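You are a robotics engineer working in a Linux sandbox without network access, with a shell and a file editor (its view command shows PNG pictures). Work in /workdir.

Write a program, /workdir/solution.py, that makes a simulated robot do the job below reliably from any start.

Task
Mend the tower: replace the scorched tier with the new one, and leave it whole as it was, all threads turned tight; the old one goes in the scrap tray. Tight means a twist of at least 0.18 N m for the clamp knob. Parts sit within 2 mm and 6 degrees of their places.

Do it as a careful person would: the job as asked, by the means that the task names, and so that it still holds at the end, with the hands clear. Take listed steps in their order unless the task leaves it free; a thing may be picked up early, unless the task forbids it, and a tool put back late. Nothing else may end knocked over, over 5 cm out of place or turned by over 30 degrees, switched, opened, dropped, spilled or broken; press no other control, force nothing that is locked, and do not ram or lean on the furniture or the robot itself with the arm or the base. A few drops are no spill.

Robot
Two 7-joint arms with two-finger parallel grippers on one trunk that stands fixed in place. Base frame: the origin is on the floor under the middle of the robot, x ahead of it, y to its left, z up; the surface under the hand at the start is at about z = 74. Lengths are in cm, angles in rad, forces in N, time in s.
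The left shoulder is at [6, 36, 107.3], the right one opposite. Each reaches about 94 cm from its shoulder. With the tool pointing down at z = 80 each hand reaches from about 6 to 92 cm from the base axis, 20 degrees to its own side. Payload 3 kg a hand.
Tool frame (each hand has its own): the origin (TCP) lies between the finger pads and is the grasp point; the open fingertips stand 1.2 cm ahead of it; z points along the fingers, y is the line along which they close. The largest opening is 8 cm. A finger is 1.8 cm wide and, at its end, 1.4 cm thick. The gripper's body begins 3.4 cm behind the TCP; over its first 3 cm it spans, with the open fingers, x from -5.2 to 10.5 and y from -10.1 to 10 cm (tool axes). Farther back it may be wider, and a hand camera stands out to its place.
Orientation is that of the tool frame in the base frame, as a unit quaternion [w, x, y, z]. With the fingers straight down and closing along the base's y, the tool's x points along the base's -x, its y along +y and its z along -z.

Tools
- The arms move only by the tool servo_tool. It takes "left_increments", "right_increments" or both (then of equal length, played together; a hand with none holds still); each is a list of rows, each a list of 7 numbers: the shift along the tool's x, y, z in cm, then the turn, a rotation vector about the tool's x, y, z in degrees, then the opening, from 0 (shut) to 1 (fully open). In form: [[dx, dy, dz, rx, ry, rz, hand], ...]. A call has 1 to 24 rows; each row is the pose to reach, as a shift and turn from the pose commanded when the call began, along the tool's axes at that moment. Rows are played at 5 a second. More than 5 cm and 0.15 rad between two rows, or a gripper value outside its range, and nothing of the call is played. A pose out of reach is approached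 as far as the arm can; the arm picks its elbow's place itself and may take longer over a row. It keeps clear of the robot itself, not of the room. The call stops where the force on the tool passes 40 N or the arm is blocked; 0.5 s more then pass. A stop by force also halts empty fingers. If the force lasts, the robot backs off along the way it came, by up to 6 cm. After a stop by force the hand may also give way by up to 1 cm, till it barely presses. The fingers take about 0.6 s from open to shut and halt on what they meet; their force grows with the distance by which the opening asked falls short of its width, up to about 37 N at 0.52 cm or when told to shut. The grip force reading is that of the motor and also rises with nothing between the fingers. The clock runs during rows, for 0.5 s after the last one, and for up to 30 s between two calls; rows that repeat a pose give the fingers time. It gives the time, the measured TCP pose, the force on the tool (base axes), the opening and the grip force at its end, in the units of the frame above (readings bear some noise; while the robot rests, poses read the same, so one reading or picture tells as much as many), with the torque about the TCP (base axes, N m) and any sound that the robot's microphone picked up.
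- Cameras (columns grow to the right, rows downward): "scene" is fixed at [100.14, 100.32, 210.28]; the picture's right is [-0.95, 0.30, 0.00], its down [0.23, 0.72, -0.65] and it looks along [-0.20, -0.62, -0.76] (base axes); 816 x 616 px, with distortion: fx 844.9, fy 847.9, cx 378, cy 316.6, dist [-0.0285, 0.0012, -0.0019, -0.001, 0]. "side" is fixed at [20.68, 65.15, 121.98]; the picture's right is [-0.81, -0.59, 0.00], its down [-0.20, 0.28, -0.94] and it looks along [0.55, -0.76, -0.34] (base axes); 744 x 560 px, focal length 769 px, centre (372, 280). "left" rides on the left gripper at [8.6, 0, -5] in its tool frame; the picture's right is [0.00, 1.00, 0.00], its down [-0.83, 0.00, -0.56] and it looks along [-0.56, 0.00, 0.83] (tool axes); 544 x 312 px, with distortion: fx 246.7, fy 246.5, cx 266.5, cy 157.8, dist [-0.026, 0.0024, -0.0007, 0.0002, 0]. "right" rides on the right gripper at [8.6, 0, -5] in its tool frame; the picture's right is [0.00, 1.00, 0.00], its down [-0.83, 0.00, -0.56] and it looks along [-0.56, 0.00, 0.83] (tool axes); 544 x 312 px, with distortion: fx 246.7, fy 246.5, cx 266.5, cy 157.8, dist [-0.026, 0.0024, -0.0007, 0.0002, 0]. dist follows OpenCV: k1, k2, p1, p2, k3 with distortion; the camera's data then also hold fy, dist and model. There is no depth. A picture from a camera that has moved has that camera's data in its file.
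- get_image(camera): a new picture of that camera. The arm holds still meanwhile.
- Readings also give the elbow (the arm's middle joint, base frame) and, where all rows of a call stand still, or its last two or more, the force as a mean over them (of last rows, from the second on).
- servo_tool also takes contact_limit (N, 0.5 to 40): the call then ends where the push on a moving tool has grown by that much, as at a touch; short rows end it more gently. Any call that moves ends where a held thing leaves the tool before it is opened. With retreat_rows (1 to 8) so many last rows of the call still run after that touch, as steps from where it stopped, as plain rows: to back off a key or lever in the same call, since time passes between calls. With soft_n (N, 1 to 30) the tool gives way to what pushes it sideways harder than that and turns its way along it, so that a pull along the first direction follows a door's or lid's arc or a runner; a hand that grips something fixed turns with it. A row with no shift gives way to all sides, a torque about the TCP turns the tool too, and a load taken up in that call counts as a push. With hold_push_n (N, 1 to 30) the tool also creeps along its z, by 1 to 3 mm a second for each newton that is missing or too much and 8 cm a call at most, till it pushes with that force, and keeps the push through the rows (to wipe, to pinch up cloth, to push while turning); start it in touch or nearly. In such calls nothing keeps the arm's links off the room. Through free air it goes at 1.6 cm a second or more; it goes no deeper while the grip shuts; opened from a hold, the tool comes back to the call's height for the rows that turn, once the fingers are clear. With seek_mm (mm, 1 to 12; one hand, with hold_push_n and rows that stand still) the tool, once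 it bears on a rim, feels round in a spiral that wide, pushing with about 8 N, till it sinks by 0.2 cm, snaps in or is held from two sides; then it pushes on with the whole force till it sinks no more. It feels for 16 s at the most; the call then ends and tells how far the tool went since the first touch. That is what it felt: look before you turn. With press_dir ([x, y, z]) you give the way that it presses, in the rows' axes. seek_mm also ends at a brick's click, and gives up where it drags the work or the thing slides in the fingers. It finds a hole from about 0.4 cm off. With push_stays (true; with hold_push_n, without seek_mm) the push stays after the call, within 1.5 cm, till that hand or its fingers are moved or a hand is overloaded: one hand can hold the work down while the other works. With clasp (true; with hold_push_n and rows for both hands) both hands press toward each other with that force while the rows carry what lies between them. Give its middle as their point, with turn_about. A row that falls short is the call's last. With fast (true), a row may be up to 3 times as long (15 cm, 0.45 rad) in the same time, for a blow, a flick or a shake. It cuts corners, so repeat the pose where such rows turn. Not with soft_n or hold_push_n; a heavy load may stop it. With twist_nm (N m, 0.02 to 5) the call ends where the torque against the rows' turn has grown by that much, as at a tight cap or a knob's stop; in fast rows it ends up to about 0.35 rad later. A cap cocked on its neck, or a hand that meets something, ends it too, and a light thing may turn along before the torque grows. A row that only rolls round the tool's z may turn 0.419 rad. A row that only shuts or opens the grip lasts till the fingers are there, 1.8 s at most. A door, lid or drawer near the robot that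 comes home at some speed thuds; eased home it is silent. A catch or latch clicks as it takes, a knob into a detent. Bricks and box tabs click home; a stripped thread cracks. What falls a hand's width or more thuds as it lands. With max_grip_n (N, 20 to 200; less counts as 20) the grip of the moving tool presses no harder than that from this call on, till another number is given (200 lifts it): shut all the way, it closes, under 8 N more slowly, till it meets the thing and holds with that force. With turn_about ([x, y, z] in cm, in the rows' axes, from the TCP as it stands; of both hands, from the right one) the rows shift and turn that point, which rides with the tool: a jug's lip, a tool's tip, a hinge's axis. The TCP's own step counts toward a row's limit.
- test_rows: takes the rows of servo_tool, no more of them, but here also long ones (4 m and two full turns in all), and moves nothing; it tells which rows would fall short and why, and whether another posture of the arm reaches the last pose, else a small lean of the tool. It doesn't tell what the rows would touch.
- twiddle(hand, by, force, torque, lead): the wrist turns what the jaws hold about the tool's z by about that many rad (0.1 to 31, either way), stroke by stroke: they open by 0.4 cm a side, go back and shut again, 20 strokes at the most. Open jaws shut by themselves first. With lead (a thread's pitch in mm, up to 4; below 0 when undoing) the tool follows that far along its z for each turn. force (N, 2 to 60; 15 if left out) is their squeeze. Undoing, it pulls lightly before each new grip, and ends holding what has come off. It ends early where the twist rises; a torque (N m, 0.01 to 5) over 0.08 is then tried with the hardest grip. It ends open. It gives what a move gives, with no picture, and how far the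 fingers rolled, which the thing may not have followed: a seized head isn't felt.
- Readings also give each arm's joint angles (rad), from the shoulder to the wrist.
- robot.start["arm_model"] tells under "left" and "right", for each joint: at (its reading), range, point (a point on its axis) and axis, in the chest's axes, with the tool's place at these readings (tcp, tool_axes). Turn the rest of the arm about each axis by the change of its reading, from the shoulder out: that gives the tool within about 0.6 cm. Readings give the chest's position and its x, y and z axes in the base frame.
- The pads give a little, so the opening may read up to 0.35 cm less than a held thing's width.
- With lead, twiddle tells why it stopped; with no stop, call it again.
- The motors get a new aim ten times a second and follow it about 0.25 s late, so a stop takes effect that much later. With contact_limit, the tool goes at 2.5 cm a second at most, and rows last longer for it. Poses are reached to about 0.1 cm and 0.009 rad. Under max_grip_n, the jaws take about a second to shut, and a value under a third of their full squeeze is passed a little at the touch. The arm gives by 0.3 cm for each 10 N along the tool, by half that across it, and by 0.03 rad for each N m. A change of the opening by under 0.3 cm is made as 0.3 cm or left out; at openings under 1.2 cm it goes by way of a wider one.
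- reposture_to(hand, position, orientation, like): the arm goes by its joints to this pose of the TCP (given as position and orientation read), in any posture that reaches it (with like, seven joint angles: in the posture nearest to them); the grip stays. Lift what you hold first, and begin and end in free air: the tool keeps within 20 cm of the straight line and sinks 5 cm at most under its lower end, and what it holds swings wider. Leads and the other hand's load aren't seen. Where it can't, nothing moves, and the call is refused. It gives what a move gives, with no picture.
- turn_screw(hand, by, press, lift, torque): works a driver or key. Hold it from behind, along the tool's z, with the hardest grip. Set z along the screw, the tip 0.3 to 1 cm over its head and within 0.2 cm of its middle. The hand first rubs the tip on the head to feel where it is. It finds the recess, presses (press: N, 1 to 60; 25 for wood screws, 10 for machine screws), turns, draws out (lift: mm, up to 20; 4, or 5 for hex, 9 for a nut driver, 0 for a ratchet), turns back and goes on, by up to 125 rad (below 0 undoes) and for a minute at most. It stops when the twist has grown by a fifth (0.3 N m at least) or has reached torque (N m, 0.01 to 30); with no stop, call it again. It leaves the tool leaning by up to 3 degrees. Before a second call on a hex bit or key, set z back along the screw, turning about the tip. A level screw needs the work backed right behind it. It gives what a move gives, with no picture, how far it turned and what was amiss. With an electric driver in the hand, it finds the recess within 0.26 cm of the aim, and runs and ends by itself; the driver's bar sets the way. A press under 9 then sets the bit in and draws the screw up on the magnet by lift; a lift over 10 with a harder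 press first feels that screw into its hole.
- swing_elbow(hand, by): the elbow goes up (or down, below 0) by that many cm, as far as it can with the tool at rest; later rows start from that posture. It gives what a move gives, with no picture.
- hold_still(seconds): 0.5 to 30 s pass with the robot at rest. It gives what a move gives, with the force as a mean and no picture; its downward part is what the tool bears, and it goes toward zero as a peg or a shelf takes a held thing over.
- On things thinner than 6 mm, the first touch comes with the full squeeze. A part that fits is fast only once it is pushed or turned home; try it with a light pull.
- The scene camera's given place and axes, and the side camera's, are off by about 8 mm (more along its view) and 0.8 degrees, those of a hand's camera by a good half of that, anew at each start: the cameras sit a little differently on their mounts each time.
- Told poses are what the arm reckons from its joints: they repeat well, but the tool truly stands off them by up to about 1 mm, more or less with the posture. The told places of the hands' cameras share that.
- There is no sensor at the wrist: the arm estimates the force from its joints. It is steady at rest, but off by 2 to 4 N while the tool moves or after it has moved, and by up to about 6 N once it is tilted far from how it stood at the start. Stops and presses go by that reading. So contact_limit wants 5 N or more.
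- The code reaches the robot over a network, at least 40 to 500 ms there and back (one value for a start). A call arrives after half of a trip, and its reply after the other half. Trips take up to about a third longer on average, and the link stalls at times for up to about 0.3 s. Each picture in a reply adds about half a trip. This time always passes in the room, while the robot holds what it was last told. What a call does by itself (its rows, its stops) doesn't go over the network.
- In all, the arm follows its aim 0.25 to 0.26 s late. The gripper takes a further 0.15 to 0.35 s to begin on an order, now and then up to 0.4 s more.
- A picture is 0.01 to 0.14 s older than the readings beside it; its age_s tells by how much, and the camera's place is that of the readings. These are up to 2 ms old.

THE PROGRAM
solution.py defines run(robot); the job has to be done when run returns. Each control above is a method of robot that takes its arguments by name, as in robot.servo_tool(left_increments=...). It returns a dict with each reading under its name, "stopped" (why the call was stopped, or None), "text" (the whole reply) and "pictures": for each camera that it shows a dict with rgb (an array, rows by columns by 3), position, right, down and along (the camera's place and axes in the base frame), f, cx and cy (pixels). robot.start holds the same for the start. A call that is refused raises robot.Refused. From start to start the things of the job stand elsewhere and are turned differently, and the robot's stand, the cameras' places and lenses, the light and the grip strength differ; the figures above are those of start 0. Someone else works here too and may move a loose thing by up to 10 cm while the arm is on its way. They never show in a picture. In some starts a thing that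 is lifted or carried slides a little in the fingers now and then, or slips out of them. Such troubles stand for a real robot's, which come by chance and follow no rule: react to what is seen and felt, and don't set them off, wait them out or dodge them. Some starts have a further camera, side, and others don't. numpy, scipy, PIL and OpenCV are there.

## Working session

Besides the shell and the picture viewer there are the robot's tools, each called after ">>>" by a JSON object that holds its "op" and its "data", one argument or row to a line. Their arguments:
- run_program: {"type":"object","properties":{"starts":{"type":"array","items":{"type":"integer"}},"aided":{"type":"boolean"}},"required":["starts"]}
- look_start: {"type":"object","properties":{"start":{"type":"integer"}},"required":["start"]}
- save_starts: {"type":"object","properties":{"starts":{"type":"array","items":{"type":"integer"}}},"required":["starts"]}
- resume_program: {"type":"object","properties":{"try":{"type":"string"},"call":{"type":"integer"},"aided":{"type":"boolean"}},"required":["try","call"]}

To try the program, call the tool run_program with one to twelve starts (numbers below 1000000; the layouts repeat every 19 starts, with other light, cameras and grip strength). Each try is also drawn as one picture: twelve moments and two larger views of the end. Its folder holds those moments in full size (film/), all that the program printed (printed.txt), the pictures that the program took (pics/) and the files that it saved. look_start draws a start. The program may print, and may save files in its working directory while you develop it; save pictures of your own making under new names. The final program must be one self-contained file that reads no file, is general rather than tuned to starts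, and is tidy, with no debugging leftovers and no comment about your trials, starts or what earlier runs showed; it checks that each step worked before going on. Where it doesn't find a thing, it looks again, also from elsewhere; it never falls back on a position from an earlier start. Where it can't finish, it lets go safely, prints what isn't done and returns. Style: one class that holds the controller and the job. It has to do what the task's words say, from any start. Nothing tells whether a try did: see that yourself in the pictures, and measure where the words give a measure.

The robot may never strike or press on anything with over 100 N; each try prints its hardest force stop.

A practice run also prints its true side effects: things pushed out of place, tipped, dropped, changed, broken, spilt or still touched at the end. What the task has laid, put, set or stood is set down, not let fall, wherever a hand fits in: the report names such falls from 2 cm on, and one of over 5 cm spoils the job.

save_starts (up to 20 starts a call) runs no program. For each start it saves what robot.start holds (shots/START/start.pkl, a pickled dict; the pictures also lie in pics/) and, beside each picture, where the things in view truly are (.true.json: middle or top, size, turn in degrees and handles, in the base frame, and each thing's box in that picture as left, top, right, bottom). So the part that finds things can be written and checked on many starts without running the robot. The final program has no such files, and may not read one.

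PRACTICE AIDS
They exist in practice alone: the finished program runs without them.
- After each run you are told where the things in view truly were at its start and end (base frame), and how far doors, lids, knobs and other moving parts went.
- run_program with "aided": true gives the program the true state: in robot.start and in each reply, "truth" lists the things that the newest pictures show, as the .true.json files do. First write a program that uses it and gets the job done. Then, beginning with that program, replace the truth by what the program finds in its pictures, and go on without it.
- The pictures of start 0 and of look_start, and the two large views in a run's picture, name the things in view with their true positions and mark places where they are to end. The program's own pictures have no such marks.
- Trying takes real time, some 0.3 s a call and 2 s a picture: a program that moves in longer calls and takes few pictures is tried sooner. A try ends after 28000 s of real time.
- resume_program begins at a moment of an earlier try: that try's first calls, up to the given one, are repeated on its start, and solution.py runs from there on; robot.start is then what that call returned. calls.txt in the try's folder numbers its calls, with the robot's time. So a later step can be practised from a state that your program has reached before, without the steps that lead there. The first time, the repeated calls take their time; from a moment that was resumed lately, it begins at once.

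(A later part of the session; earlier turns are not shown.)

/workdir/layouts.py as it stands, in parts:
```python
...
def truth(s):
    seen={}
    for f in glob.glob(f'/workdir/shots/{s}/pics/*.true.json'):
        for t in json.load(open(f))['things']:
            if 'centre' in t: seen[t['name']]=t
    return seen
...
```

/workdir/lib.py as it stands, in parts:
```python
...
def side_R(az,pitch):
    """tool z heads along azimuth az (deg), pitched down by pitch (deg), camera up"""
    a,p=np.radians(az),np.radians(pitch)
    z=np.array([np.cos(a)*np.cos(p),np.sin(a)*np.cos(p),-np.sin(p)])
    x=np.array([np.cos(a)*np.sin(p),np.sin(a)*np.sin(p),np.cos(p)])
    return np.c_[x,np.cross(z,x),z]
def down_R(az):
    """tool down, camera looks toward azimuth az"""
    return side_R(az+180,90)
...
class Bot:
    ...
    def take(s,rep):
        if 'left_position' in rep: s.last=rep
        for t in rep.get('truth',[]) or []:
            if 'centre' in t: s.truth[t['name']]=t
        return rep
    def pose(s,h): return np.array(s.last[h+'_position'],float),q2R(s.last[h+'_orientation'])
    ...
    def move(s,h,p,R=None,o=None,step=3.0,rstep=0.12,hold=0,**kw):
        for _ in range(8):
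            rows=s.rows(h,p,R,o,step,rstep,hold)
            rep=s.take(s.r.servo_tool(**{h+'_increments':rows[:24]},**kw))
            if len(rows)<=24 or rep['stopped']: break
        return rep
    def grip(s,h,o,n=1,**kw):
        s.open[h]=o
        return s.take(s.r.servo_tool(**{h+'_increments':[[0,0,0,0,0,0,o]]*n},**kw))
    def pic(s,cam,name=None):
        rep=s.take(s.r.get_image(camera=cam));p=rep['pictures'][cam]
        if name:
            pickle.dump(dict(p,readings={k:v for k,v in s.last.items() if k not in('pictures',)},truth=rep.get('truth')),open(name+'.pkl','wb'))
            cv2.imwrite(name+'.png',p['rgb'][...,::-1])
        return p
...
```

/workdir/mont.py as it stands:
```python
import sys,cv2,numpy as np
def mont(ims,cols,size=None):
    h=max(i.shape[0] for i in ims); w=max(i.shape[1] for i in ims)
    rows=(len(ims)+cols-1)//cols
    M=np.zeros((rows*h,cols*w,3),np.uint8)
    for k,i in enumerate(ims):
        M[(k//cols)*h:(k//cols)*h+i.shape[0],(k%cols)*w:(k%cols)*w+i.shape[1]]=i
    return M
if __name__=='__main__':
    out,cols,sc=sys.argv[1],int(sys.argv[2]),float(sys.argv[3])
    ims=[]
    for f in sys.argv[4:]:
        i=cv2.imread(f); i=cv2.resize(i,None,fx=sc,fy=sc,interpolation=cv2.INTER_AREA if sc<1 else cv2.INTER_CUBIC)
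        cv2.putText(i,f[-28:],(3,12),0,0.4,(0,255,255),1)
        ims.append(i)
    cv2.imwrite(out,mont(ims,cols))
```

```bash
cd /workdir; cat runs/007_start8/calls.txt | tail -4; cat > solution.py <<'E'
import sys,os
sys.path.insert(0,'/workdir')
from lib import *
def run(robot):
    b=Bot(robot);h='left';T0=time.time();b.open[h]=0
    t=b.truth['tower foot'];c=np.array(t['centre'][:2]);yaw=t['yaw']
    def tr(tag,*names):
        l=b.last
        print(tag,'%.0f'%(l['time']),l[h+'_position'],l[h+'_ft_force'],l[h+'_opening'],np.round(l[h+'_joint angles'],1).tolist(),l['stopped'],[(b.truth[n]['centre'],b.truth[n]['yaw'],b.truth[n]['tilt']) for n in names if n in b.truth])
    p,R=b.pose(h)
    b.move(h,p+[0,0,3]);b.pic(h,'a0');tr('knob up','clamp knob')
    b.move(h,[38,8,93],down_R(60));b.move(h,[38,8,76.5]);b.move(h,[38,8,75.2],contact_limit=5);tr('knob down','clamp knob')
    b.grip(h,0.6);b.move(h,[38,8,84]);b.pic(h,'a1');tr('knob left','clamp knob')
    b.move(h,[42,25,97],down_R(86),o=1)
    R=side_R(yaw,30);u=np.array([np.cos(np.radians(yaw)),np.sin(np.radians(yaw)),0]);C=np.array([*c,0])
    b.move(h,C-12*u+[0,0,95],R);tr('side');b.pic(h,'a2')
    b.move(h,C-8*u+[0,0,84],R);b.pic(h,'a3')
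    b.move(h,C-1.3*u+[0,0,82.2],R,step=2);b.pic(h,'a4');tr('at','socket tier')
    b.grip(h,0);tr('grip','socket tier')
    b.move(h,C-1.3*u+[0,0,84],R,step=0.6);tr('lift','socket tier','tower lid','scorched tier');b.pic('side','a5')
    b.move(h,C-1.3*u+[0,0,92.5],R,step=1.5);tr('lift','socket tier','tower lid','scorched tier');b.pic(h,'a6');b.pic('side','a7')
    S=np.array([46,30,0])
    b.move(h,S-1.3*u+[0,0,92.5],R,step=2);b.move(h,S-1.3*u+[0,0,77.5],R,step=2)
    b.move(h,S-1.3*u+[0,0,76.2],R,contact_limit=5);tr('down','socket tier','tower lid')
    b.grip(h,1);b.move(h,S-6*u+[0,0,82],R);b.pic(h,'a8');tr('left','socket tier','tower lid')
    b.move(h,C-12*u+[0,0,90],R);b.pic(h,'a9');b.move(h,C-7*u+[0,0,81],R);b.pic(h,'b0')
    b.move(h,C-1.0*u+[0,0,78.7],R,step=2);b.pic(h,'b1');tr('at','scorched tier','tower foot');b.pic('side','b2')
    b.grip(h,0);tr('grip','scorched tier')
    b.move(h,C-1.0*u+[0,0,80],R,step=0.6);b.move(h,C-1.0*u+[0,0,89],R,step=1.5);b.pic(h,'b3');tr('lift','scorched tier','tower foot')
    b.move(h,C-1.0*u+[0,0,92.5],R,step=1.5);b.pic(h,'b4');b.pic('side','b5');tr('lift','scorched tier','tower foot')
    b.move(h,C-9*u+[0,0,92.5],R);b.pic(h,'b6')
    b.move('right',[62,3,95],down_R(80));b.pic('right','b7')
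    b.move('right',[61,12,84],down_R(70));b.pic('right','b8')
    b.move('right',[62,-5,82],down_R(-19));b.pic('right','b9')
    b.move('right',[62,-10,95],down_R(0))
E
```

```text
15 77.3 s get_image
16 87.8 s twiddle
17 88.1 s get_image
18 88.5 s get_image
```

>>> {"op": "resume_program", "data": {
  "try": "007_start8",
  "call": 16,
  "aided": true
}}

```text
start 8: the program ran to its end; ended at 153 s after 50 calls; force stops 0; side effects: tw foot is still touched; picture: runs/008_start8/film.png
truly, at the start (base frame, cm): tower foot middle [64.8, 20.1, 81.0], turned -94.0 degrees; new tier middle [64.0, -4.8, 76.0], turned -19.0 degrees; socket tier middle [64.8, 20.1, 81.6], turned -94.0 degrees; charger tier middle [64.8, 20.1, 84.6], turned -94.0 degrees; tower lid middle [64.8, 20.1, 86.2], turned -94.0 degrees; clamp knob middle [64.8, 20.1, 88.1], turned -94.0 degrees; scorched tier middle [64.8, 20.1, 78.0], turned -94.0 degrees; scrap tray top [79.5, -16.0, 74.4], turned -90.0 degrees; scrap tray middle [79.5, -16.0, 75.2], turned -90.0 degrees
truly, at the end (base frame, cm): tower foot middle [65.4, 28.2, 87.6], turned -93.0 degrees; new tier middle [64.0, -4.8, 76.0], turned -19.0 degrees; socket tier middle [46.0, 30.1, 76.0], turned -94.0 degrees; charger tier middle [46.0, 30.1, 79.0], turned -94.0 degrees; tower lid middle [46.0, 30.1, 80.6], turned -95.0 degrees; clamp knob middle [38.0, 8.1, 75.2], turned 24.0 degrees; scorched tier middle [65.4, 28.2, 84.6], turned -93.0 degrees; scrap tray top [79.5, -16.0, 74.4], turned -90.0 degrees; scrap tray middle [79.5, -16.0, 75.2], turned -90.0 degrees; tower leaflet middle [94.6, 17.3, 87.3], turned -90.0 degrees
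knob up 89 [64.7, 20.18, 93.21] [-0.7, 0.2, -0.9] 2.87 [0.8, 0.4, -0.5, 2.0, 0.3, 0.8, 2.1] None [([64.7, 20.2, 92.2], 78.0, 0)]
knob down 96 [38.02, 7.94, 76.2] [0.3, 0.2, -0.4] 2.87 [1.0, 0.4, -0.2, 2.6, 0.3, 0.2, 1.5] stopped in row 1 (left hand): the force on the tool changed by as much as was asked; the commanded pose now lies on the row's line, as far along as the tool got [([38.0, 7.9, 75.2], 24.0, 0)]
knob left 98 [38.01, 7.93, 84.06] [1.8, 0.7, -1.3] 4.78 [1.1, 0.1, -0.4, 2.6, 0.1, 0.4, 1.7] None [([38.0, 8.1, 75.2], 24.0, 0)]
side 104 [65.61, 32.01, 95.02] [-3.8, 0.2, -0.7] 7.97 [0.5, 0.7, -0.8, 1.8, 1.3, 1.7, 0.7] None []
at 107 [64.96, 21.34, 82.17] [-3.4, 1.6, 0.6] 7.97 [0.6, 0.8, -0.7, 1.8, 1.5, 1.5, 0.6] None [([64.7, 20.1, 81.6], -94.0, 0)]
grip 110 [64.93, 21.33, 82.18] [-3.3, 1.5, 0.5] 5.37 [0.6, 0.8, -0.6, 1.8, 1.5, 1.5, 0.6] None [([64.8, 20.1, 81.7], -94.0, 0)]
lift 111 [64.93, 21.41, 83.98] [-1.0, 0.1, -3.5] 5.37 [0.6, 0.8, -0.7, 1.9, 1.5, 1.5, 0.6] None [([64.8, 20.2, 83.5], -94.0, 0), ([64.8, 20.2, 88.1], -95.0, 0), ([64.8, 20.1, 78.0], -94.0, 0)]
lift 114 [64.81, 21.43, 92.54] [-2.4, 1.7, -2.0] 5.37 [0.6, 0.6, -0.8, 1.9, 1.4, 1.5, 0.7] None [([64.7, 20.2, 92.0], -94.0, 0), ([64.7, 20.2, 96.6], -95.0, 0), ([64.8, 20.1, 78.0], -94.0, 0)]
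down 121 [46.09, 31.32, 76.58] [-1.2, 0.2, 0.6] 5.37 [0.5, 0.7, -0.7, 2.3, 1.4, 1.5, 0.1] stopped in row 1 (left hand): the force on the tool changed by as much as was asked; the commanded pose now lies on the row's line, as far along as the tool got [([46.0, 30.1, 76.1], -94.0, 0), ([46.0, 30.1, 80.7], -95.0, 0)]
left 124 [46.41, 35.97, 81.99] [-2.1, 1.6, -1.0] 7.97 [0.5, 0.6, -0.8, 2.4, 1.3, 1.6, 0.2] None [([46.0, 30.1, 76.0], -94.0, 0), ([46.0, 30.1, 80.6], -95.0, 0)]
at 131 [64.91, 21.18, 78.71] [-2.7, 1.6, 0.3] 7.97 [0.5, 0.9, -0.6, 1.8, 1.6, 1.5, 0.6] None [([64.8, 20.1, 78.0], -94.0, 0), ([64.8, 20.1, 81.0], -94.0, 0)]
grip 134 [64.9, 21.07, 78.74] [-3.1, 2.2, 4.6] 5.37 [0.5, 0.9, -0.6, 1.8, 1.6, 1.5, 0.5] None [([64.8, 20.1, 78.0], -94.0, 0)]
lift 137 [64.88, 21.08, 85.88] [-0.9, 1.5, -2.6] 1.38 [0.6, 0.7, -0.7, 1.9, 1.5, 1.5, 0.6] stopped in row 5 (left hand): the held thing left the tool; the commanded pose is now the measured one [([64.7, 20.2, 78.0], -94.0, 0), ([64.8, 20.1, 81.0], -94.0, 0)]
lift 139 [64.83, 21.06, 92.5] [-1.4, 1.2, -11.9] 0.58 [0.6, 0.6, -0.7, 1.9, 1.4, 1.5, 0.7] None [([64.8, 20.2, 84.7], -93.0, 0), ([64.8, 20.1, 87.6], -93.0, 0)]
```

```bash
cd /workdir; python3 mont.py v/a.png 3 1.15 runs/008_start8/{a0,a1,a2,a3,a4,a6,a8,a9,b0,b1,b3,b9}.png; python3 -c "
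import cv2,numpy as np
cv2.imwrite('v/b.png',np.hstack([cv2.resize(cv2.imread(f'runs/008_start8/{n}.png')[120:520,200:560],None,fx=1.3,fy=1.3,interpolation=2) for n in('a5','a7','b2','b5')]))"
```

```text
(no output)
```

View /workdir/v/a.png

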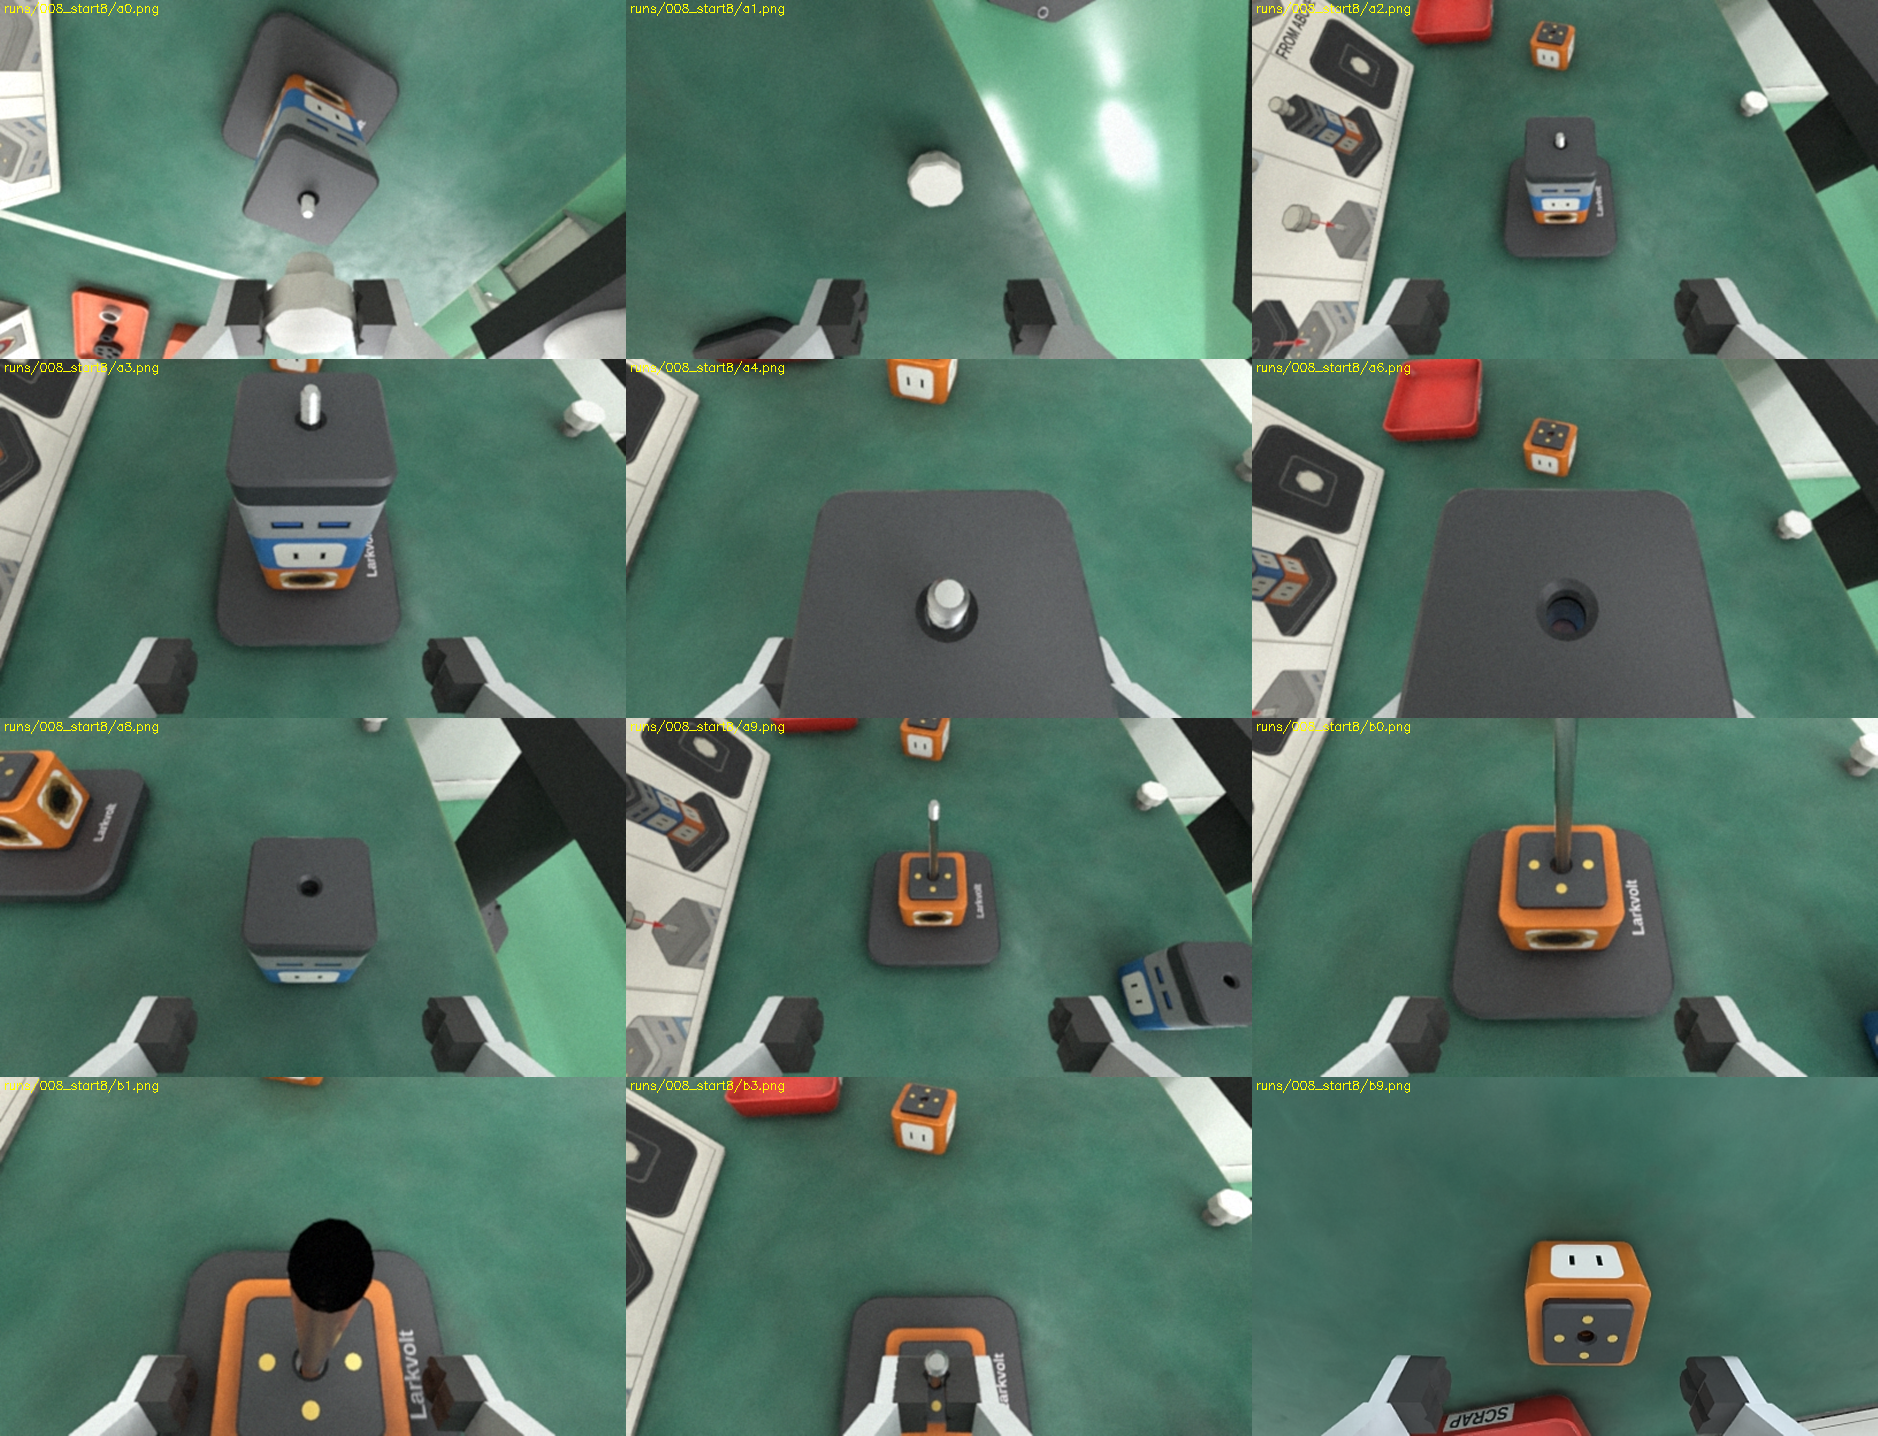

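View /workdir/v/b.png

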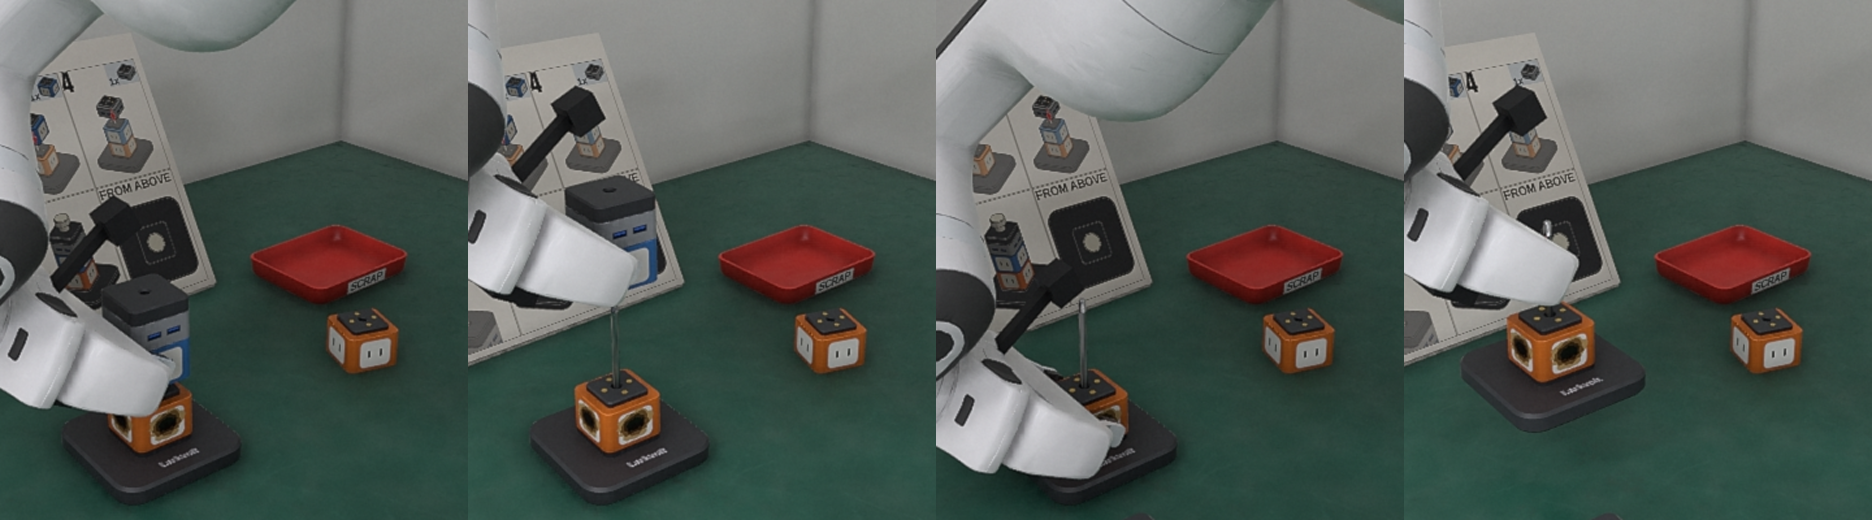

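```bash
cd /workdir; tail -22 runs/008_start8/calls.txt | tr '\n' ';'; cat > solution.py <<'E'
import sys,os
sys.path.insert(0,'/workdir')
from lib import *
def run(robot):
    b=Bot(robot);h='left';T0=time.time();b.open[h]=1
    yaw=-94
    def tr(tag,*names):
        l=b.last
        print(tag,'%.0f'%(l['time']),l[h+'_position'],l[h+'_ft_force'],l[h+'_opening'],(l['stopped'] or '')[:60],[(b.truth[n]['centre'],b.truth[n]['yaw'],b.truth[n]['tilt']) for n in names if n in b.truth],[x for x in l['text'].split('\n') if not x.startswith(('left_','right_','chest','time','stopped'))])
    R=side_R(yaw,30);u=np.array([np.cos(np.radians(yaw)),np.sin(np.radians(yaw)),0]);C=np.array([64.8,20.1,0])
    b.pic(h)
    for k in range(4):
        b.move(h,C-1.0*u+[0,0,78.7],R,step=2)
        b.grip(h,0);tr('grip','scorched tier')
        r=b.move(h,C-1.0*u+[0,0,92.5],R,step=1.0);tr('lift','scorched tier','tower foot')
        if not r['stopped']: break
        b.grip(h,1)
    b.pic(h,'b4')
    b.move(h,C-6*u+[0,0,92.5],R);b.pic(h,'b5');tr('back','scorched tier')
    b.move(h,C-10*u+[0,0,84],R);b.pic(h,'b6');b.pic('side','b7');tr('back','scorched tier')
    b.move(h,C-10*u+[0,0,96],R)
    b.move(h,[60,25,100],side_R(yaw,0));
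    b.move('right',[60,5,92],side_R(90,-45)@Rot.from_rotvec([0,0,0]).as_matrix() if 0 else down_R(90));b.pic('right','b8')
    b.move('right',[61,10,80],down_R(70));b.pic('right','b9')
    b.move('right',[55,-20,100],down_R(0))
    for off in([0.25,0,0],[0,0.2,0]):
        b.move(h,C-1.0*u+[0,0,92]+off,R);tr('over','scorched tier','tower foot')
        b.move(h,C-1.0*u+[0,0,88]+off,R,contact_limit=8);tr('in','scorched tier','tower foot')
        b.move(h,C-1.0*u+[0,0,78.2]+off,R,contact_limit=10);tr('in','scorched tier','tower foot')
        if off[0]: b.move(h,C-1.0*u+[0,0,92]+off,R,step=1.5)
    b.grip(h,1);b.move(h,C-7*u+[0,0,83],R);b.pic(h,'c0');tr('left','scorched tier','tower foot')
    C=np.array([*b.truth['tower foot']['centre'][:2],0])
    S=np.array([46,30.1,0])
    b.move(h,S-8*u+[0,0,84],R);b.pic(h,'c1');b.move(h,S-1.3*u+[0,0,76.6],R,step=2);b.grip(h,0)
    b.move(h,S-1.3*u+[0,0,92],R,step=1.5);tr('lift','socket tier','tower lid')
    off=np.array([-0.15,-0.1,0])
    b.move(h,C-1.3*u+[0,0,92]+off,R,step=2);tr('over','socket tier','tower lid')
    b.move(h,C-1.3*u+[0,0,81.7]+off,R,contact_limit=10);tr('in','socket tier','charger tier','tower lid','tower foot')
    b.grip(h,1);b.move(h,C-8*u+[0,0,86],R);b.pic(h,'c2');tr('left','socket tier','charger tier','tower lid','tower foot')
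    C=np.array([*b.truth['tower foot']['centre'][:2],0])
    b.move(h,[50,25,97],down_R(80));b.move(h,[38,8.1,82],down_R(60),o=0.6);b.pic(h,'c3');b.move(h,[38,8.1,76.1]);b.grip(h,0.31)
    b.move(h,[38,8.1,93]);tr('lift','clamp knob')
    b.move(h,C+[0.1,0,92],down_R(70));b.pic(h,'c4');tr('over','clamp knob')
    b.move(h,C+[0.1,0,89],contact_limit=5);tr('on','clamp knob','tower foot')
E
```

```text
45 127.3 s get_image;46 129.1 s servo_tool;47 129.3 s get_image;48 131.0 s servo_tool;49 131.2 s get_image;50 131.7 s get_image;51 133.7 s servo_tool;52 135.2 s servo_tool;53 136.8 s servo_tool;54 137.1 s get_image;55 138.9 s servo_tool;56 139.2 s get_image;57 139.6 s get_image;58 141.1 s servo_tool;59 141.3 s get_image;60 144.6 s servo_tool;61 144.9 s get_image;62 147.0 s servo_tool;63 147.2 s get_image;64 150.7 s servo_tool;65 150.9 s get_image;66 152.8 s servo_tool;
```

>>> {"op": "resume_program", "data": {
  "try": "008_start8",
  "call": 50,
  "aided": true
}}

```text
start 8: the program ran to its end; ended at 204 s after 46 calls; force stops 0; side effects: tw knob is still touched; tw burnt was dropped, not set down; picture: runs/009_start8/film.png
truly, at the start (base frame, cm): tower foot middle [64.8, 20.1, 81.0], turned -94.0 degrees; new tier middle [64.0, -4.8, 76.0], turned -19.0 degrees; socket tier middle [64.8, 20.1, 81.6], turned -94.0 degrees; charger tier middle [64.8, 20.1, 84.6], turned -94.0 degrees; tower lid middle [64.8, 20.1, 86.2], turned -94.0 degrees; clamp knob middle [64.8, 20.1, 88.1], turned -94.0 degrees; scorched tier middle [64.8, 20.1, 78.0], turned -94.0 degrees; scrap tray top [79.5, -16.0, 74.4], turned -90.0 degrees; scrap tray middle [79.5, -16.0, 75.2], turned -90.0 degrees
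truly, at the end (base frame, cm): tower foot middle [64.8, 20.1, 81.0], turned -94.0 degrees; new tier middle [64.0, -4.8, 76.0], turned -19.0 degrees; socket tier middle [64.7, 20.1, 81.6], turned -94.0 degrees; charger tier middle [64.7, 20.1, 84.6], turned -95.0 degrees; tower lid middle [64.7, 20.0, 86.2], turned -96.0 degrees; clamp knob middle [64.8, 20.0, 89.2], turned 35.0 degrees; scorched tier middle [64.7, 20.1, 78.0], turned -94.0 degrees; scrap tray top [79.5, -16.0, 74.4], turned -90.0 degrees; tower leaflet middle [94.6, 17.3, 87.3], turned -90.0 degrees; scrap tray middle [79.5, -16.0, 75.2], turned -90.0 degrees; clamp ring middle [78.5, 58.8, 75.0], turned -90.0 degrees
 tool changed  [([65.0, 20.1, 89.4], -94.0, 0), ([64.8, 20.1, 81.0], -94.0, 0)] ["left joints allow a turn about the tool's z of: [4.363, -1.396]"]
over 164 [64.88, 21.27, 92.02] [-1.5, 1.5, -2.6] 5.37  [([64.8, 20.3, 91.4], -94.0, 1), ([64.8, 20.1, 81.0], -94.0, 0)] ["left joints allow a turn about the tool's z of: [4.363, -1.222]"]
in 166 [64.86, 21.26, 90.1] [-0.5, 0.9, 0.9] 5.37 stopped in row 2 (left hand): the force on the tool changed  [([64.8, 20.3, 89.4], -94.0, 0), ([64.8, 20.1, 81.0], -94.0, 0)] ["left joints allow a turn about the tool's z of: [4.363, -1.396]"]
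in 167 [64.81, 21.18, 88.98] [-2.1, -2.0, 1.9] 5.37 stopped in row 1 (left hand): the force on the tool changed  [([64.8, 20.2, 88.3], -94.0, 0), ([64.8, 20.1, 81.0], -94.0, 0)] ["left joints allow a turn about the tool's z of: [4.189, -1.396]"]
left 170 [65.37, 27.1, 82.99] [-1.6, 0.6, 1.0] 7.97  [([64.7, 20.1, 78.0], -92.0, 0), ([64.8, 20.1, 81.0], -94.0, 0)] ["left joints allow a turn about the tool's z of: [4.189, -1.396]"]
lift 180 [46.01, 31.5, 91.94] [-2.6, 0.5, -3.4] 5.37  [([45.9, 30.2, 91.4], -94.0, 1), ([45.9, 30.2, 96.0], -95.0, 1)] ["left joints allow a turn about the tool's z of: [4.014, -1.571]"]
over 183 [64.82, 21.36, 92.09] [-4.1, 0.6, -1.3] 5.37  [([64.7, 20.0, 91.6], -93.0, 1), ([64.7, 20.1, 96.2], -94.0, 1)] ["left joints allow a turn about the tool's z of: [4.363, -1.222]"]
in 185 [64.84, 21.39, 88.77] [-0.9, 1.8, -1.5] 5.37 stopped in row 2 (left hand): the force on the tool changed  [([64.8, 20.0, 88.3], -93.0, 1), ([64.7, 20.1, 91.3], -94.0, 1), ([64.7, 20.1, 92.9], -94.0, 1), ([64.8, 20.1, 81.0], -94.0, 0)] ["left joints allow a turn about the tool's z of: [4.189, -1.396]"]
left 188 [65.35, 28.1, 85.96] [-2.3, 0.8, 1.0] 7.97  [([64.7, 20.1, 81.6], -94.0, 0), ([64.7, 20.1, 84.6], -95.0, 0), ([64.7, 20.0, 86.2], -96.0, 0), ([64.8, 20.1, 81.0], -94.0, 0)] ["left joints allow a turn about the tool's z of: [4.189, -1.396]"]
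lift 199 [37.99, 8.07, 93.02] [0.4, 0.2, -0.7] 2.91  [([37.9, 8.0, 92.2], 25.0, 0)] ["left joints allow a turn about the tool's z of: [6.283, -0.175]"]
over 202 [64.97, 20.01, 92.01] [-1.7, -0.5, -0.8] 2.91  [([64.9, 20.0, 91.2], 35.0, 0)] ["left joints allow a turn about the tool's z of: [5.236, -1.222]"]
on 204 [64.85, 20.08, 89.98] [-0.6, 0.4, -0.5] 2.91 stopped in row 2 (left hand): the force on the tool changed  [([64.8, 20.0, 89.2], 35.0, 0), ([64.8, 20.1, 81.0], -94.0, 0)] ["left joints allow a turn about the tool's z of: [5.236, -1.222]"]
```

```bash
cd /workdir; cut -c1-215 runs/009_start8/printed.txt | head -9; tail -4 runs/009_start8/calls.txt; python3 mont.py v/a.png 3 1.15 runs/009_start8/{b4,b5,b6,b8,b9,c4}.png
```

```text
grip 135 [64.86, 21.01, 78.72] [-1.1, 0.9, 0.1] 5.37  [([64.8, 20.1, 78.1], -94.0, 0)] ["left joints allow a turn about the tool's z of: [4.189, -1.396]"]
lift 139 [64.83, 21.16, 92.46] [-2.1, 1.4, -2.0] 5.37  [([64.7, 20.3, 91.8], -94.0, 0), ([64.8, 20.1, 81.0], -94.0, 0)] ["left joints allow a turn about the tool's z of: [4.363, -1.222]"]
back 140 [65.2, 26.08, 92.55] [-1.4, -0.2, -0.3] 5.37  [([65.2, 25.2, 91.9], -94.0, 0)] ["left joints allow a turn about the tool's z of: [4.363, -1.396]"]
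back 142 [65.52, 30.11, 83.95] [-3.0, 1.2, 0.2] 5.37  [([65.5, 29.2, 83.3], -94.0, 0)] ["left joints allow a turn about the tool's z of: [4.189, -1.396]"]
over 158 [65.12, 21.1, 92.0] [-2.7, -0.8, 0.4] 5.37  [([65.1, 20.2, 91.4], -94.0, 0), ([64.8, 20.1, 81.0], -94.0, 0)] ["left joints allow a turn about the tool's z of: [4.363, -1.222]"]
in 160 [65.12, 21.08, 90.11] [-2.3, 0.8, 0.3] 5.37 stopped in row 2 (left hand): the force on the tool changed  [([65.0, 20.1, 89.4], -94.0, 0), ([64.8, 20.1, 81.0], -94.0, 0)] ["left joints allow a turn about the t
in 162 [65.11, 21.09, 90.11] [-2.8, 1.0, 0.7] 5.37 stopped in row 1 (left hand): the force on the tool changed  [([65.0, 20.1, 89.4], -94.0, 0), ([64.8, 20.1, 81.0], -94.0, 0)] ["left joints allow a turn about the t
over 164 [64.88, 21.27, 92.02] [-1.5, 1.5, -2.6] 5.37  [([64.8, 20.3, 91.4], -94.0, 1), ([64.8, 20.1, 81.0], -94.0, 0)] ["left joints allow a turn about the tool's z of: [4.363, -1.222]"]
in 166 [64.86, 21.26, 90.1] [-0.5, 0.9, 0.9] 5.37 stopped in row 2 (left hand): the force on the tool changed  [([64.8, 20.3, 89.4], -94.0, 0), ([64.8, 20.1, 81.0], -94.0, 0)] ["left joints allow a turn about the to
93 198.9 s servo_tool
94 201.7 s servo_tool
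95 201.9 s get_image
96 204.0 s servo_tool
```

View /workdir/v/a.png

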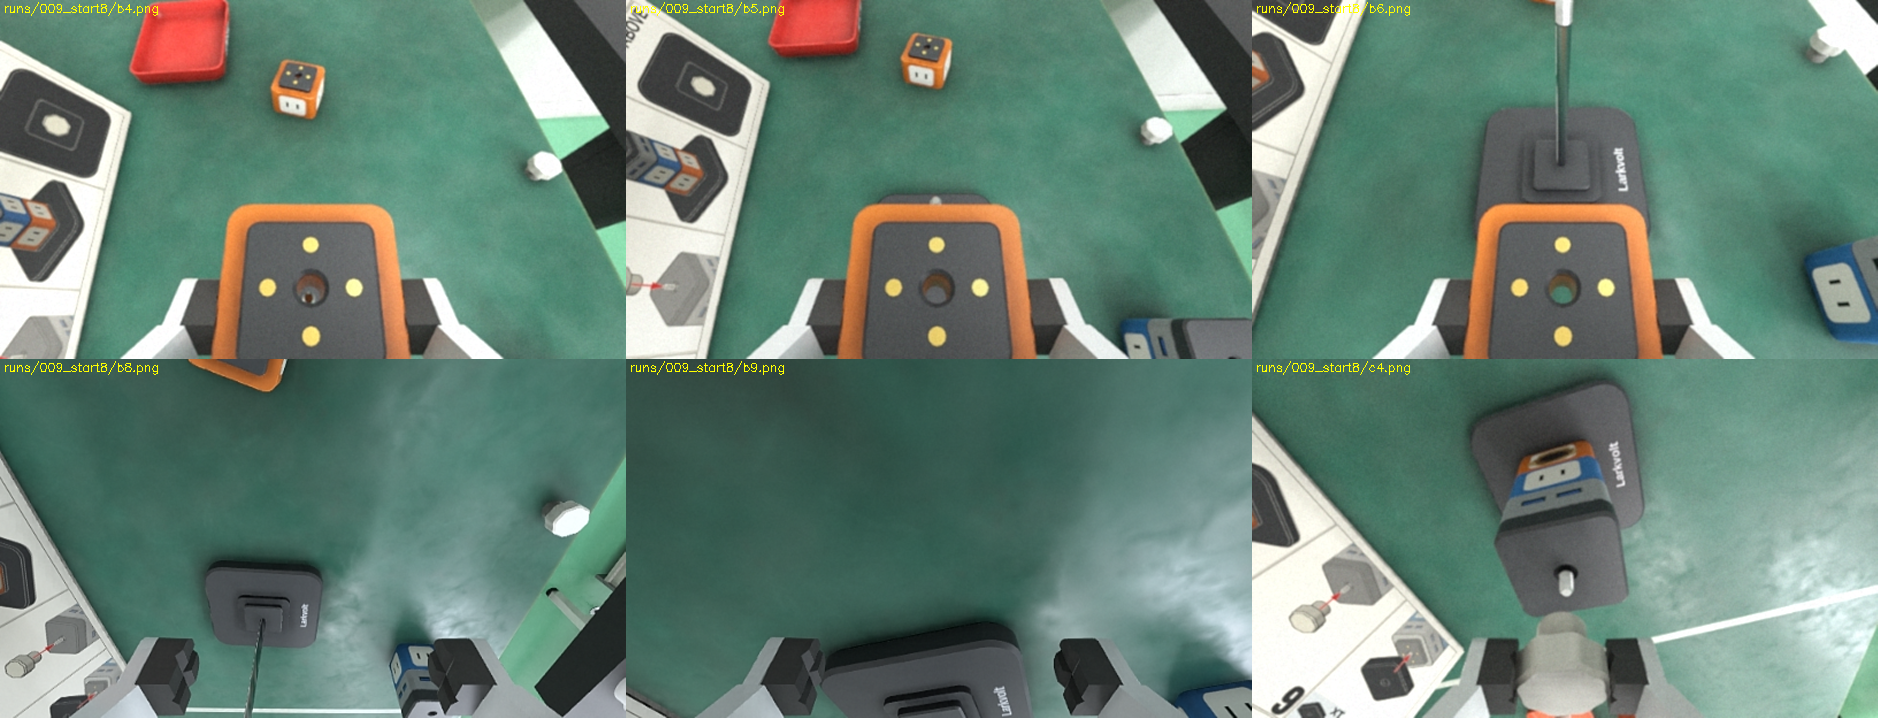

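```bash
cd /workdir; sed -n '60,70p' runs/009_start8/calls.txt | tr '\n' ';'; cat > solution.py <<'E'
import sys,os
sys.path.insert(0,'/workdir')
from lib import *
def run(robot):
    b=Bot(robot);h='left';T0=time.time();b.open[h]=0
    yaw=-94
    def tr(tag,*names):
        l=b.last
        print(tag,'%.0f'%(l['time']),l[h+'_position'],l[h+'_ft_force'],(l['stopped'] or '')[:70],[(b.truth[n]['centre'],b.truth[n]['yaw'],b.truth[n]['tilt']) for n in names if n in b.truth],[x for x in l['text'].split('\n') if not x.startswith(('left','right_','chest','time','stopped'))] or '')
    R=side_R(yaw,30);u=np.array([np.cos(np.radians(yaw)),np.sin(np.radians(yaw)),0])
    b.pic('side');N=('scorched tier','tower foot')
    def over(off):
        p,_=b.pose(h);b.move(h,[p[0],p[1],91],R,step=1.5,hold=1)
        for k in range(2):
            p,_=b.pose(h);d=np.array(b.truth['tower foot']['centre'])-b.truth['scorched tier']['centre']+off
            b.move(h,[p[0]+d[0],p[1]+d[1],90.6],R,hold=1)
        tr('over',*N);return b.pose(h)[0]
    p=over([0.15,0,0])
    for z in(89.8,89.2,88.8,88.4,88,87,85):
        p0,R0=b.pose(h)
        b.move(h,[p0[0],p0[1],z],R0,step=0.3);tr('plain',*N)
    p=over([0,0.2,0])
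    b.move(h,[p[0],p[1],85],R,step=0.3,contact_limit=20);tr('lim20',*N)
    p=over([-0.2,0,0])
    b.move(h,[p[0],p[1],85],R,step=0.3,soft_n=2);tr('soft2',*N)
    p=over([0,-0.3,0])
    p0,R0=b.pose(h)
    b.take(robot.servo_tool(left_increments=[[0,0,0,0,0,0,0]]*6,hold_push_n=8,seek_mm=5,press_dir=list(map(float,R0.T@[0,0,-1]))));tr('seek',*N)
    print(b.last['stopped'])
E
```

```text
60 143.2 s get_image;61 145.1 s servo_tool;62 146.9 s servo_tool;63 150.4 s servo_tool;64 150.8 s get_image;65 152.9 s servo_tool;66 153.1 s get_image;67 156.6 s servo_tool;68 158.4 s servo_tool;69 160.4 s servo_tool;70 161.7 s servo_tool;
```

>>> {"op": "resume_program", "data": {
  "try": "009_start8",
  "call": 68,
  "aided": true
}}

```text
start 8: the program ran to its end; ended at 211 s after 23 calls; force stops 5, the hardest at 42 N; side effects: tw burnt is still touched; picture: runs/010_start8/film.png
truly, at the start (base frame, cm): tower foot middle [64.8, 20.1, 81.0], turned -94.0 degrees; new tier middle [64.0, -4.8, 76.0], turned -19.0 degrees; socket tier middle [64.8, 20.1, 81.6], turned -94.0 degrees; charger tier middle [64.8, 20.1, 84.6], turned -94.0 degrees; tower lid middle [64.8, 20.1, 86.2], turned -94.0 degrees; clamp knob middle [64.8, 20.1, 88.1], turned -94.0 degrees; scorched tier middle [64.8, 20.1, 78.0], turned -94.0 degrees; scrap tray top [79.5, -16.0, 74.4], turned -90.0 degrees; scrap tray middle [79.5, -16.0, 75.2], turned -90.0 degrees
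truly, at the end (base frame, cm): tower foot middle [64.8, 20.1, 81.0], turned -94.0 degrees; new tier middle [64.0, -4.8, 76.0], turned -19.0 degrees; socket tier middle [46.0, 30.1, 76.0], turned -94.0 degrees; charger tier middle [46.0, 30.1, 79.0], turned -94.0 degrees; tower lid middle [46.0, 30.1, 80.6], turned -95.0 degrees; clamp knob middle [38.0, 8.1, 75.2], turned 24.0 degrees; scorched tier middle [64.3, 20.2, 90.9], turned -96.0 degrees; scrap tray top [79.5, -16.0, 74.4], turned -90.0 degrees; tower leaflet middle [94.6, 17.3, 87.3], turned -90.0 degrees; scrap tray middle [79.5, -16.0, 75.2], turned -90.0 degrees
, 90.0], -94.0, 0), ([64.8, 20.1, 81.0], -94.0, 0)] 
plain 164 [65.1, 20.96, 90.11] [-4.5, 0.6, 5.0]  [([65.0, 20.0, 89.4], -94.0, 0), ([64.8, 20.1, 81.0], -94.0, 0)] 
plain 165 [65.12, 20.98, 90.09] [-10.0, 2.0, 25.0]  [([65.0, 20.0, 89.4], -94.0, 0), ([64.8, 20.1, 81.0], -94.0, 0)] 
plain 167 [65.13, 21.09, 89.99] [-5.9, 0.5, 3.1] stopped in row 4 (left hand): the force on the tool passed its limit a [([65.0, 20.1, 89.4], -95.0, 3), ([64.8, 20.1, 81.0], -94.0, 0)] ['stops so far: 1, the hardest at 41 N']
plain 169 [65.16, 21.17, 89.92] [-6.3, 1.2, 3.8] stopped in row 6 (left hand): the force on the tool passed its limit a [([65.1, 20.2, 89.4], -95.0, 5), ([64.8, 20.1, 81.0], -94.0, 0)] ['stops so far: 2, the hardest at 41 N']
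plain 171 [65.3, 21.24, 89.78] [-3.1, 0.6, 1.7] stopped in row 7 (left hand): the force on the tool passed its limit a [([65.2, 20.2, 89.6], -95.0, 12), ([64.8, 20.1, 81.0], -94.0, 0)] ['stops so far: 3, the hardest at 41 N']
plain 174 [65.47, 21.58, 89.1] [-1.9, 0.6, 1.1] stopped in row 9 (left hand): the force on the tool passed its limit a [([65.4, 20.6, 89.6], -95.0, 27), ([64.8, 20.1, 81.0], -94.0, 0)] ['stops so far: 4, the hardest at 41 N']
plain 177 [65.59, 22.01, 85.49] [-1.4, 6.8, 10.3]  [([65.6, 22.1, 86.4], -97.0, 81), ([64.8, 20.1, 81.0], -94.0, 0)] ['stops so far: 4, the hardest at 41 N']
over 181 [64.83, 20.29, 90.62] [-2.1, 1.4, -1.5]  [([64.8, 20.3, 91.5], -93.0, 76), ([64.8, 20.1, 81.0], -94.0, 0)] ['stops so far: 4, the hardest at 41 N']
lim20 183 [64.87, 20.18, 90.04] [-1.5, 0.9, 1.4] stopped in row 6 (left hand): the force on the tool changed by as much [([64.8, 20.2, 90.9], -95.0, 76), ([64.8, 20.1, 81.0], -94.0, 0)] ['stops so far: 4, the hardest at 41 N']
over 187 [64.61, 20.08, 90.53] [-2.8, 1.0, 0.0]  [([64.6, 20.1, 91.4], -93.0, 76), ([64.8, 20.1, 81.0], -94.0, 0)] ['stops so far: 4, the hardest at 41 N']
soft2 189 [64.79, 19.92, 89.96] [-1.6, -0.2, 4.4] stopped in row 10 (left hand): the force on the tool passed its limit  [([64.8, 20.0, 90.8], -97.0, 76), ([64.8, 20.1, 81.0], -94.0, 0)] ['stops so far: 5, the hardest at 42 N']
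over 193 [64.78, 19.79, 90.66] [-2.1, 2.1, 0.1]  [([64.8, 19.8, 91.5], -95.0, 76), ([64.8, 20.1, 81.0], -94.0, 0)] ['stops so far: 5, the hardest at 42 N']
seek 210 [64.36, 20.14, 90.01] [-3.9, -5.6, 10.4]  [([64.3, 20.2, 90.9], -96.0, 76), ([64.8, 20.1, 81.0], -94.0, 0)] ['the left tool went since the first touch: [-0.42, 0.44, 0.09]', 'stops so far: 5, the hardest at 42 N']
None
```

```bash
cd /workdir; cat > solution.py <<'E'
import sys,os
sys.path.insert(0,'/workdir')
from lib import *
def run(robot):
    b=Bot(robot);h='left';T0=time.time();b.open[h]=0
    yaw=-94
    def tr(tag):
        l=b.last;t=b.truth['scorched tier'];f=b.truth['tower foot']
        print(tag,'%.0f'%(l['time']),l[h+'_position'],l[h+'_ft_force'],(l['stopped'] or '')[:16],t['centre'],t['tilt'],f['centre'][:2],f['tilt'] or '',[x[-40:] for x in l['text'].split('\n') if not x.startswith(('left','right_','chest','time','stopped'))] or '')
    R=side_R(yaw,30);c=np.array([64.85,21.03,0])
    b.pic('side')
    def over(off):
        p,_=b.pose(h);b.move(h,[p[0],p[1],90.8],step=1.5)
        b.move(h,c+off+[0,0,90.6],R,hold=1);b.move(h,c+off+[0,0,90.6],R,hold=1)
        tr('over %s'%off[:2]);return c+off
    for off in([0,0,0],[0.1,0,0],[-0.1,0,0],[0,0.1,0],[0,-0.1,0],[0.17,0,0],[0,-0.17,0]):
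        p=over(off)
        b.move(h,p+[0,0,86],R,step=0.25,contact_limit=14);tr('  lim')
    p=over([0,0.17,0])
    b.move(h,p+[0,0,86],R,step=0.25,soft_n=1.5,contact_limit=14);tr('  soft')
    p=over([0.3,0,0])
    b.move(h,p+[0,0,89.5],R,step=0.25,contact_limit=6);tr('  lim')
    p0,R0=b.pose(h)
    b.take(robot.servo_tool(left_increments=[[0,0,0,0,0,0,0]]*3,hold_push_n=8,seek_mm=5,press_dir=list(map(float,R0.T@[0,0,-1]))));tr('seek')
    print(b.last['stopped'])
E
```

```text
(no output)
```

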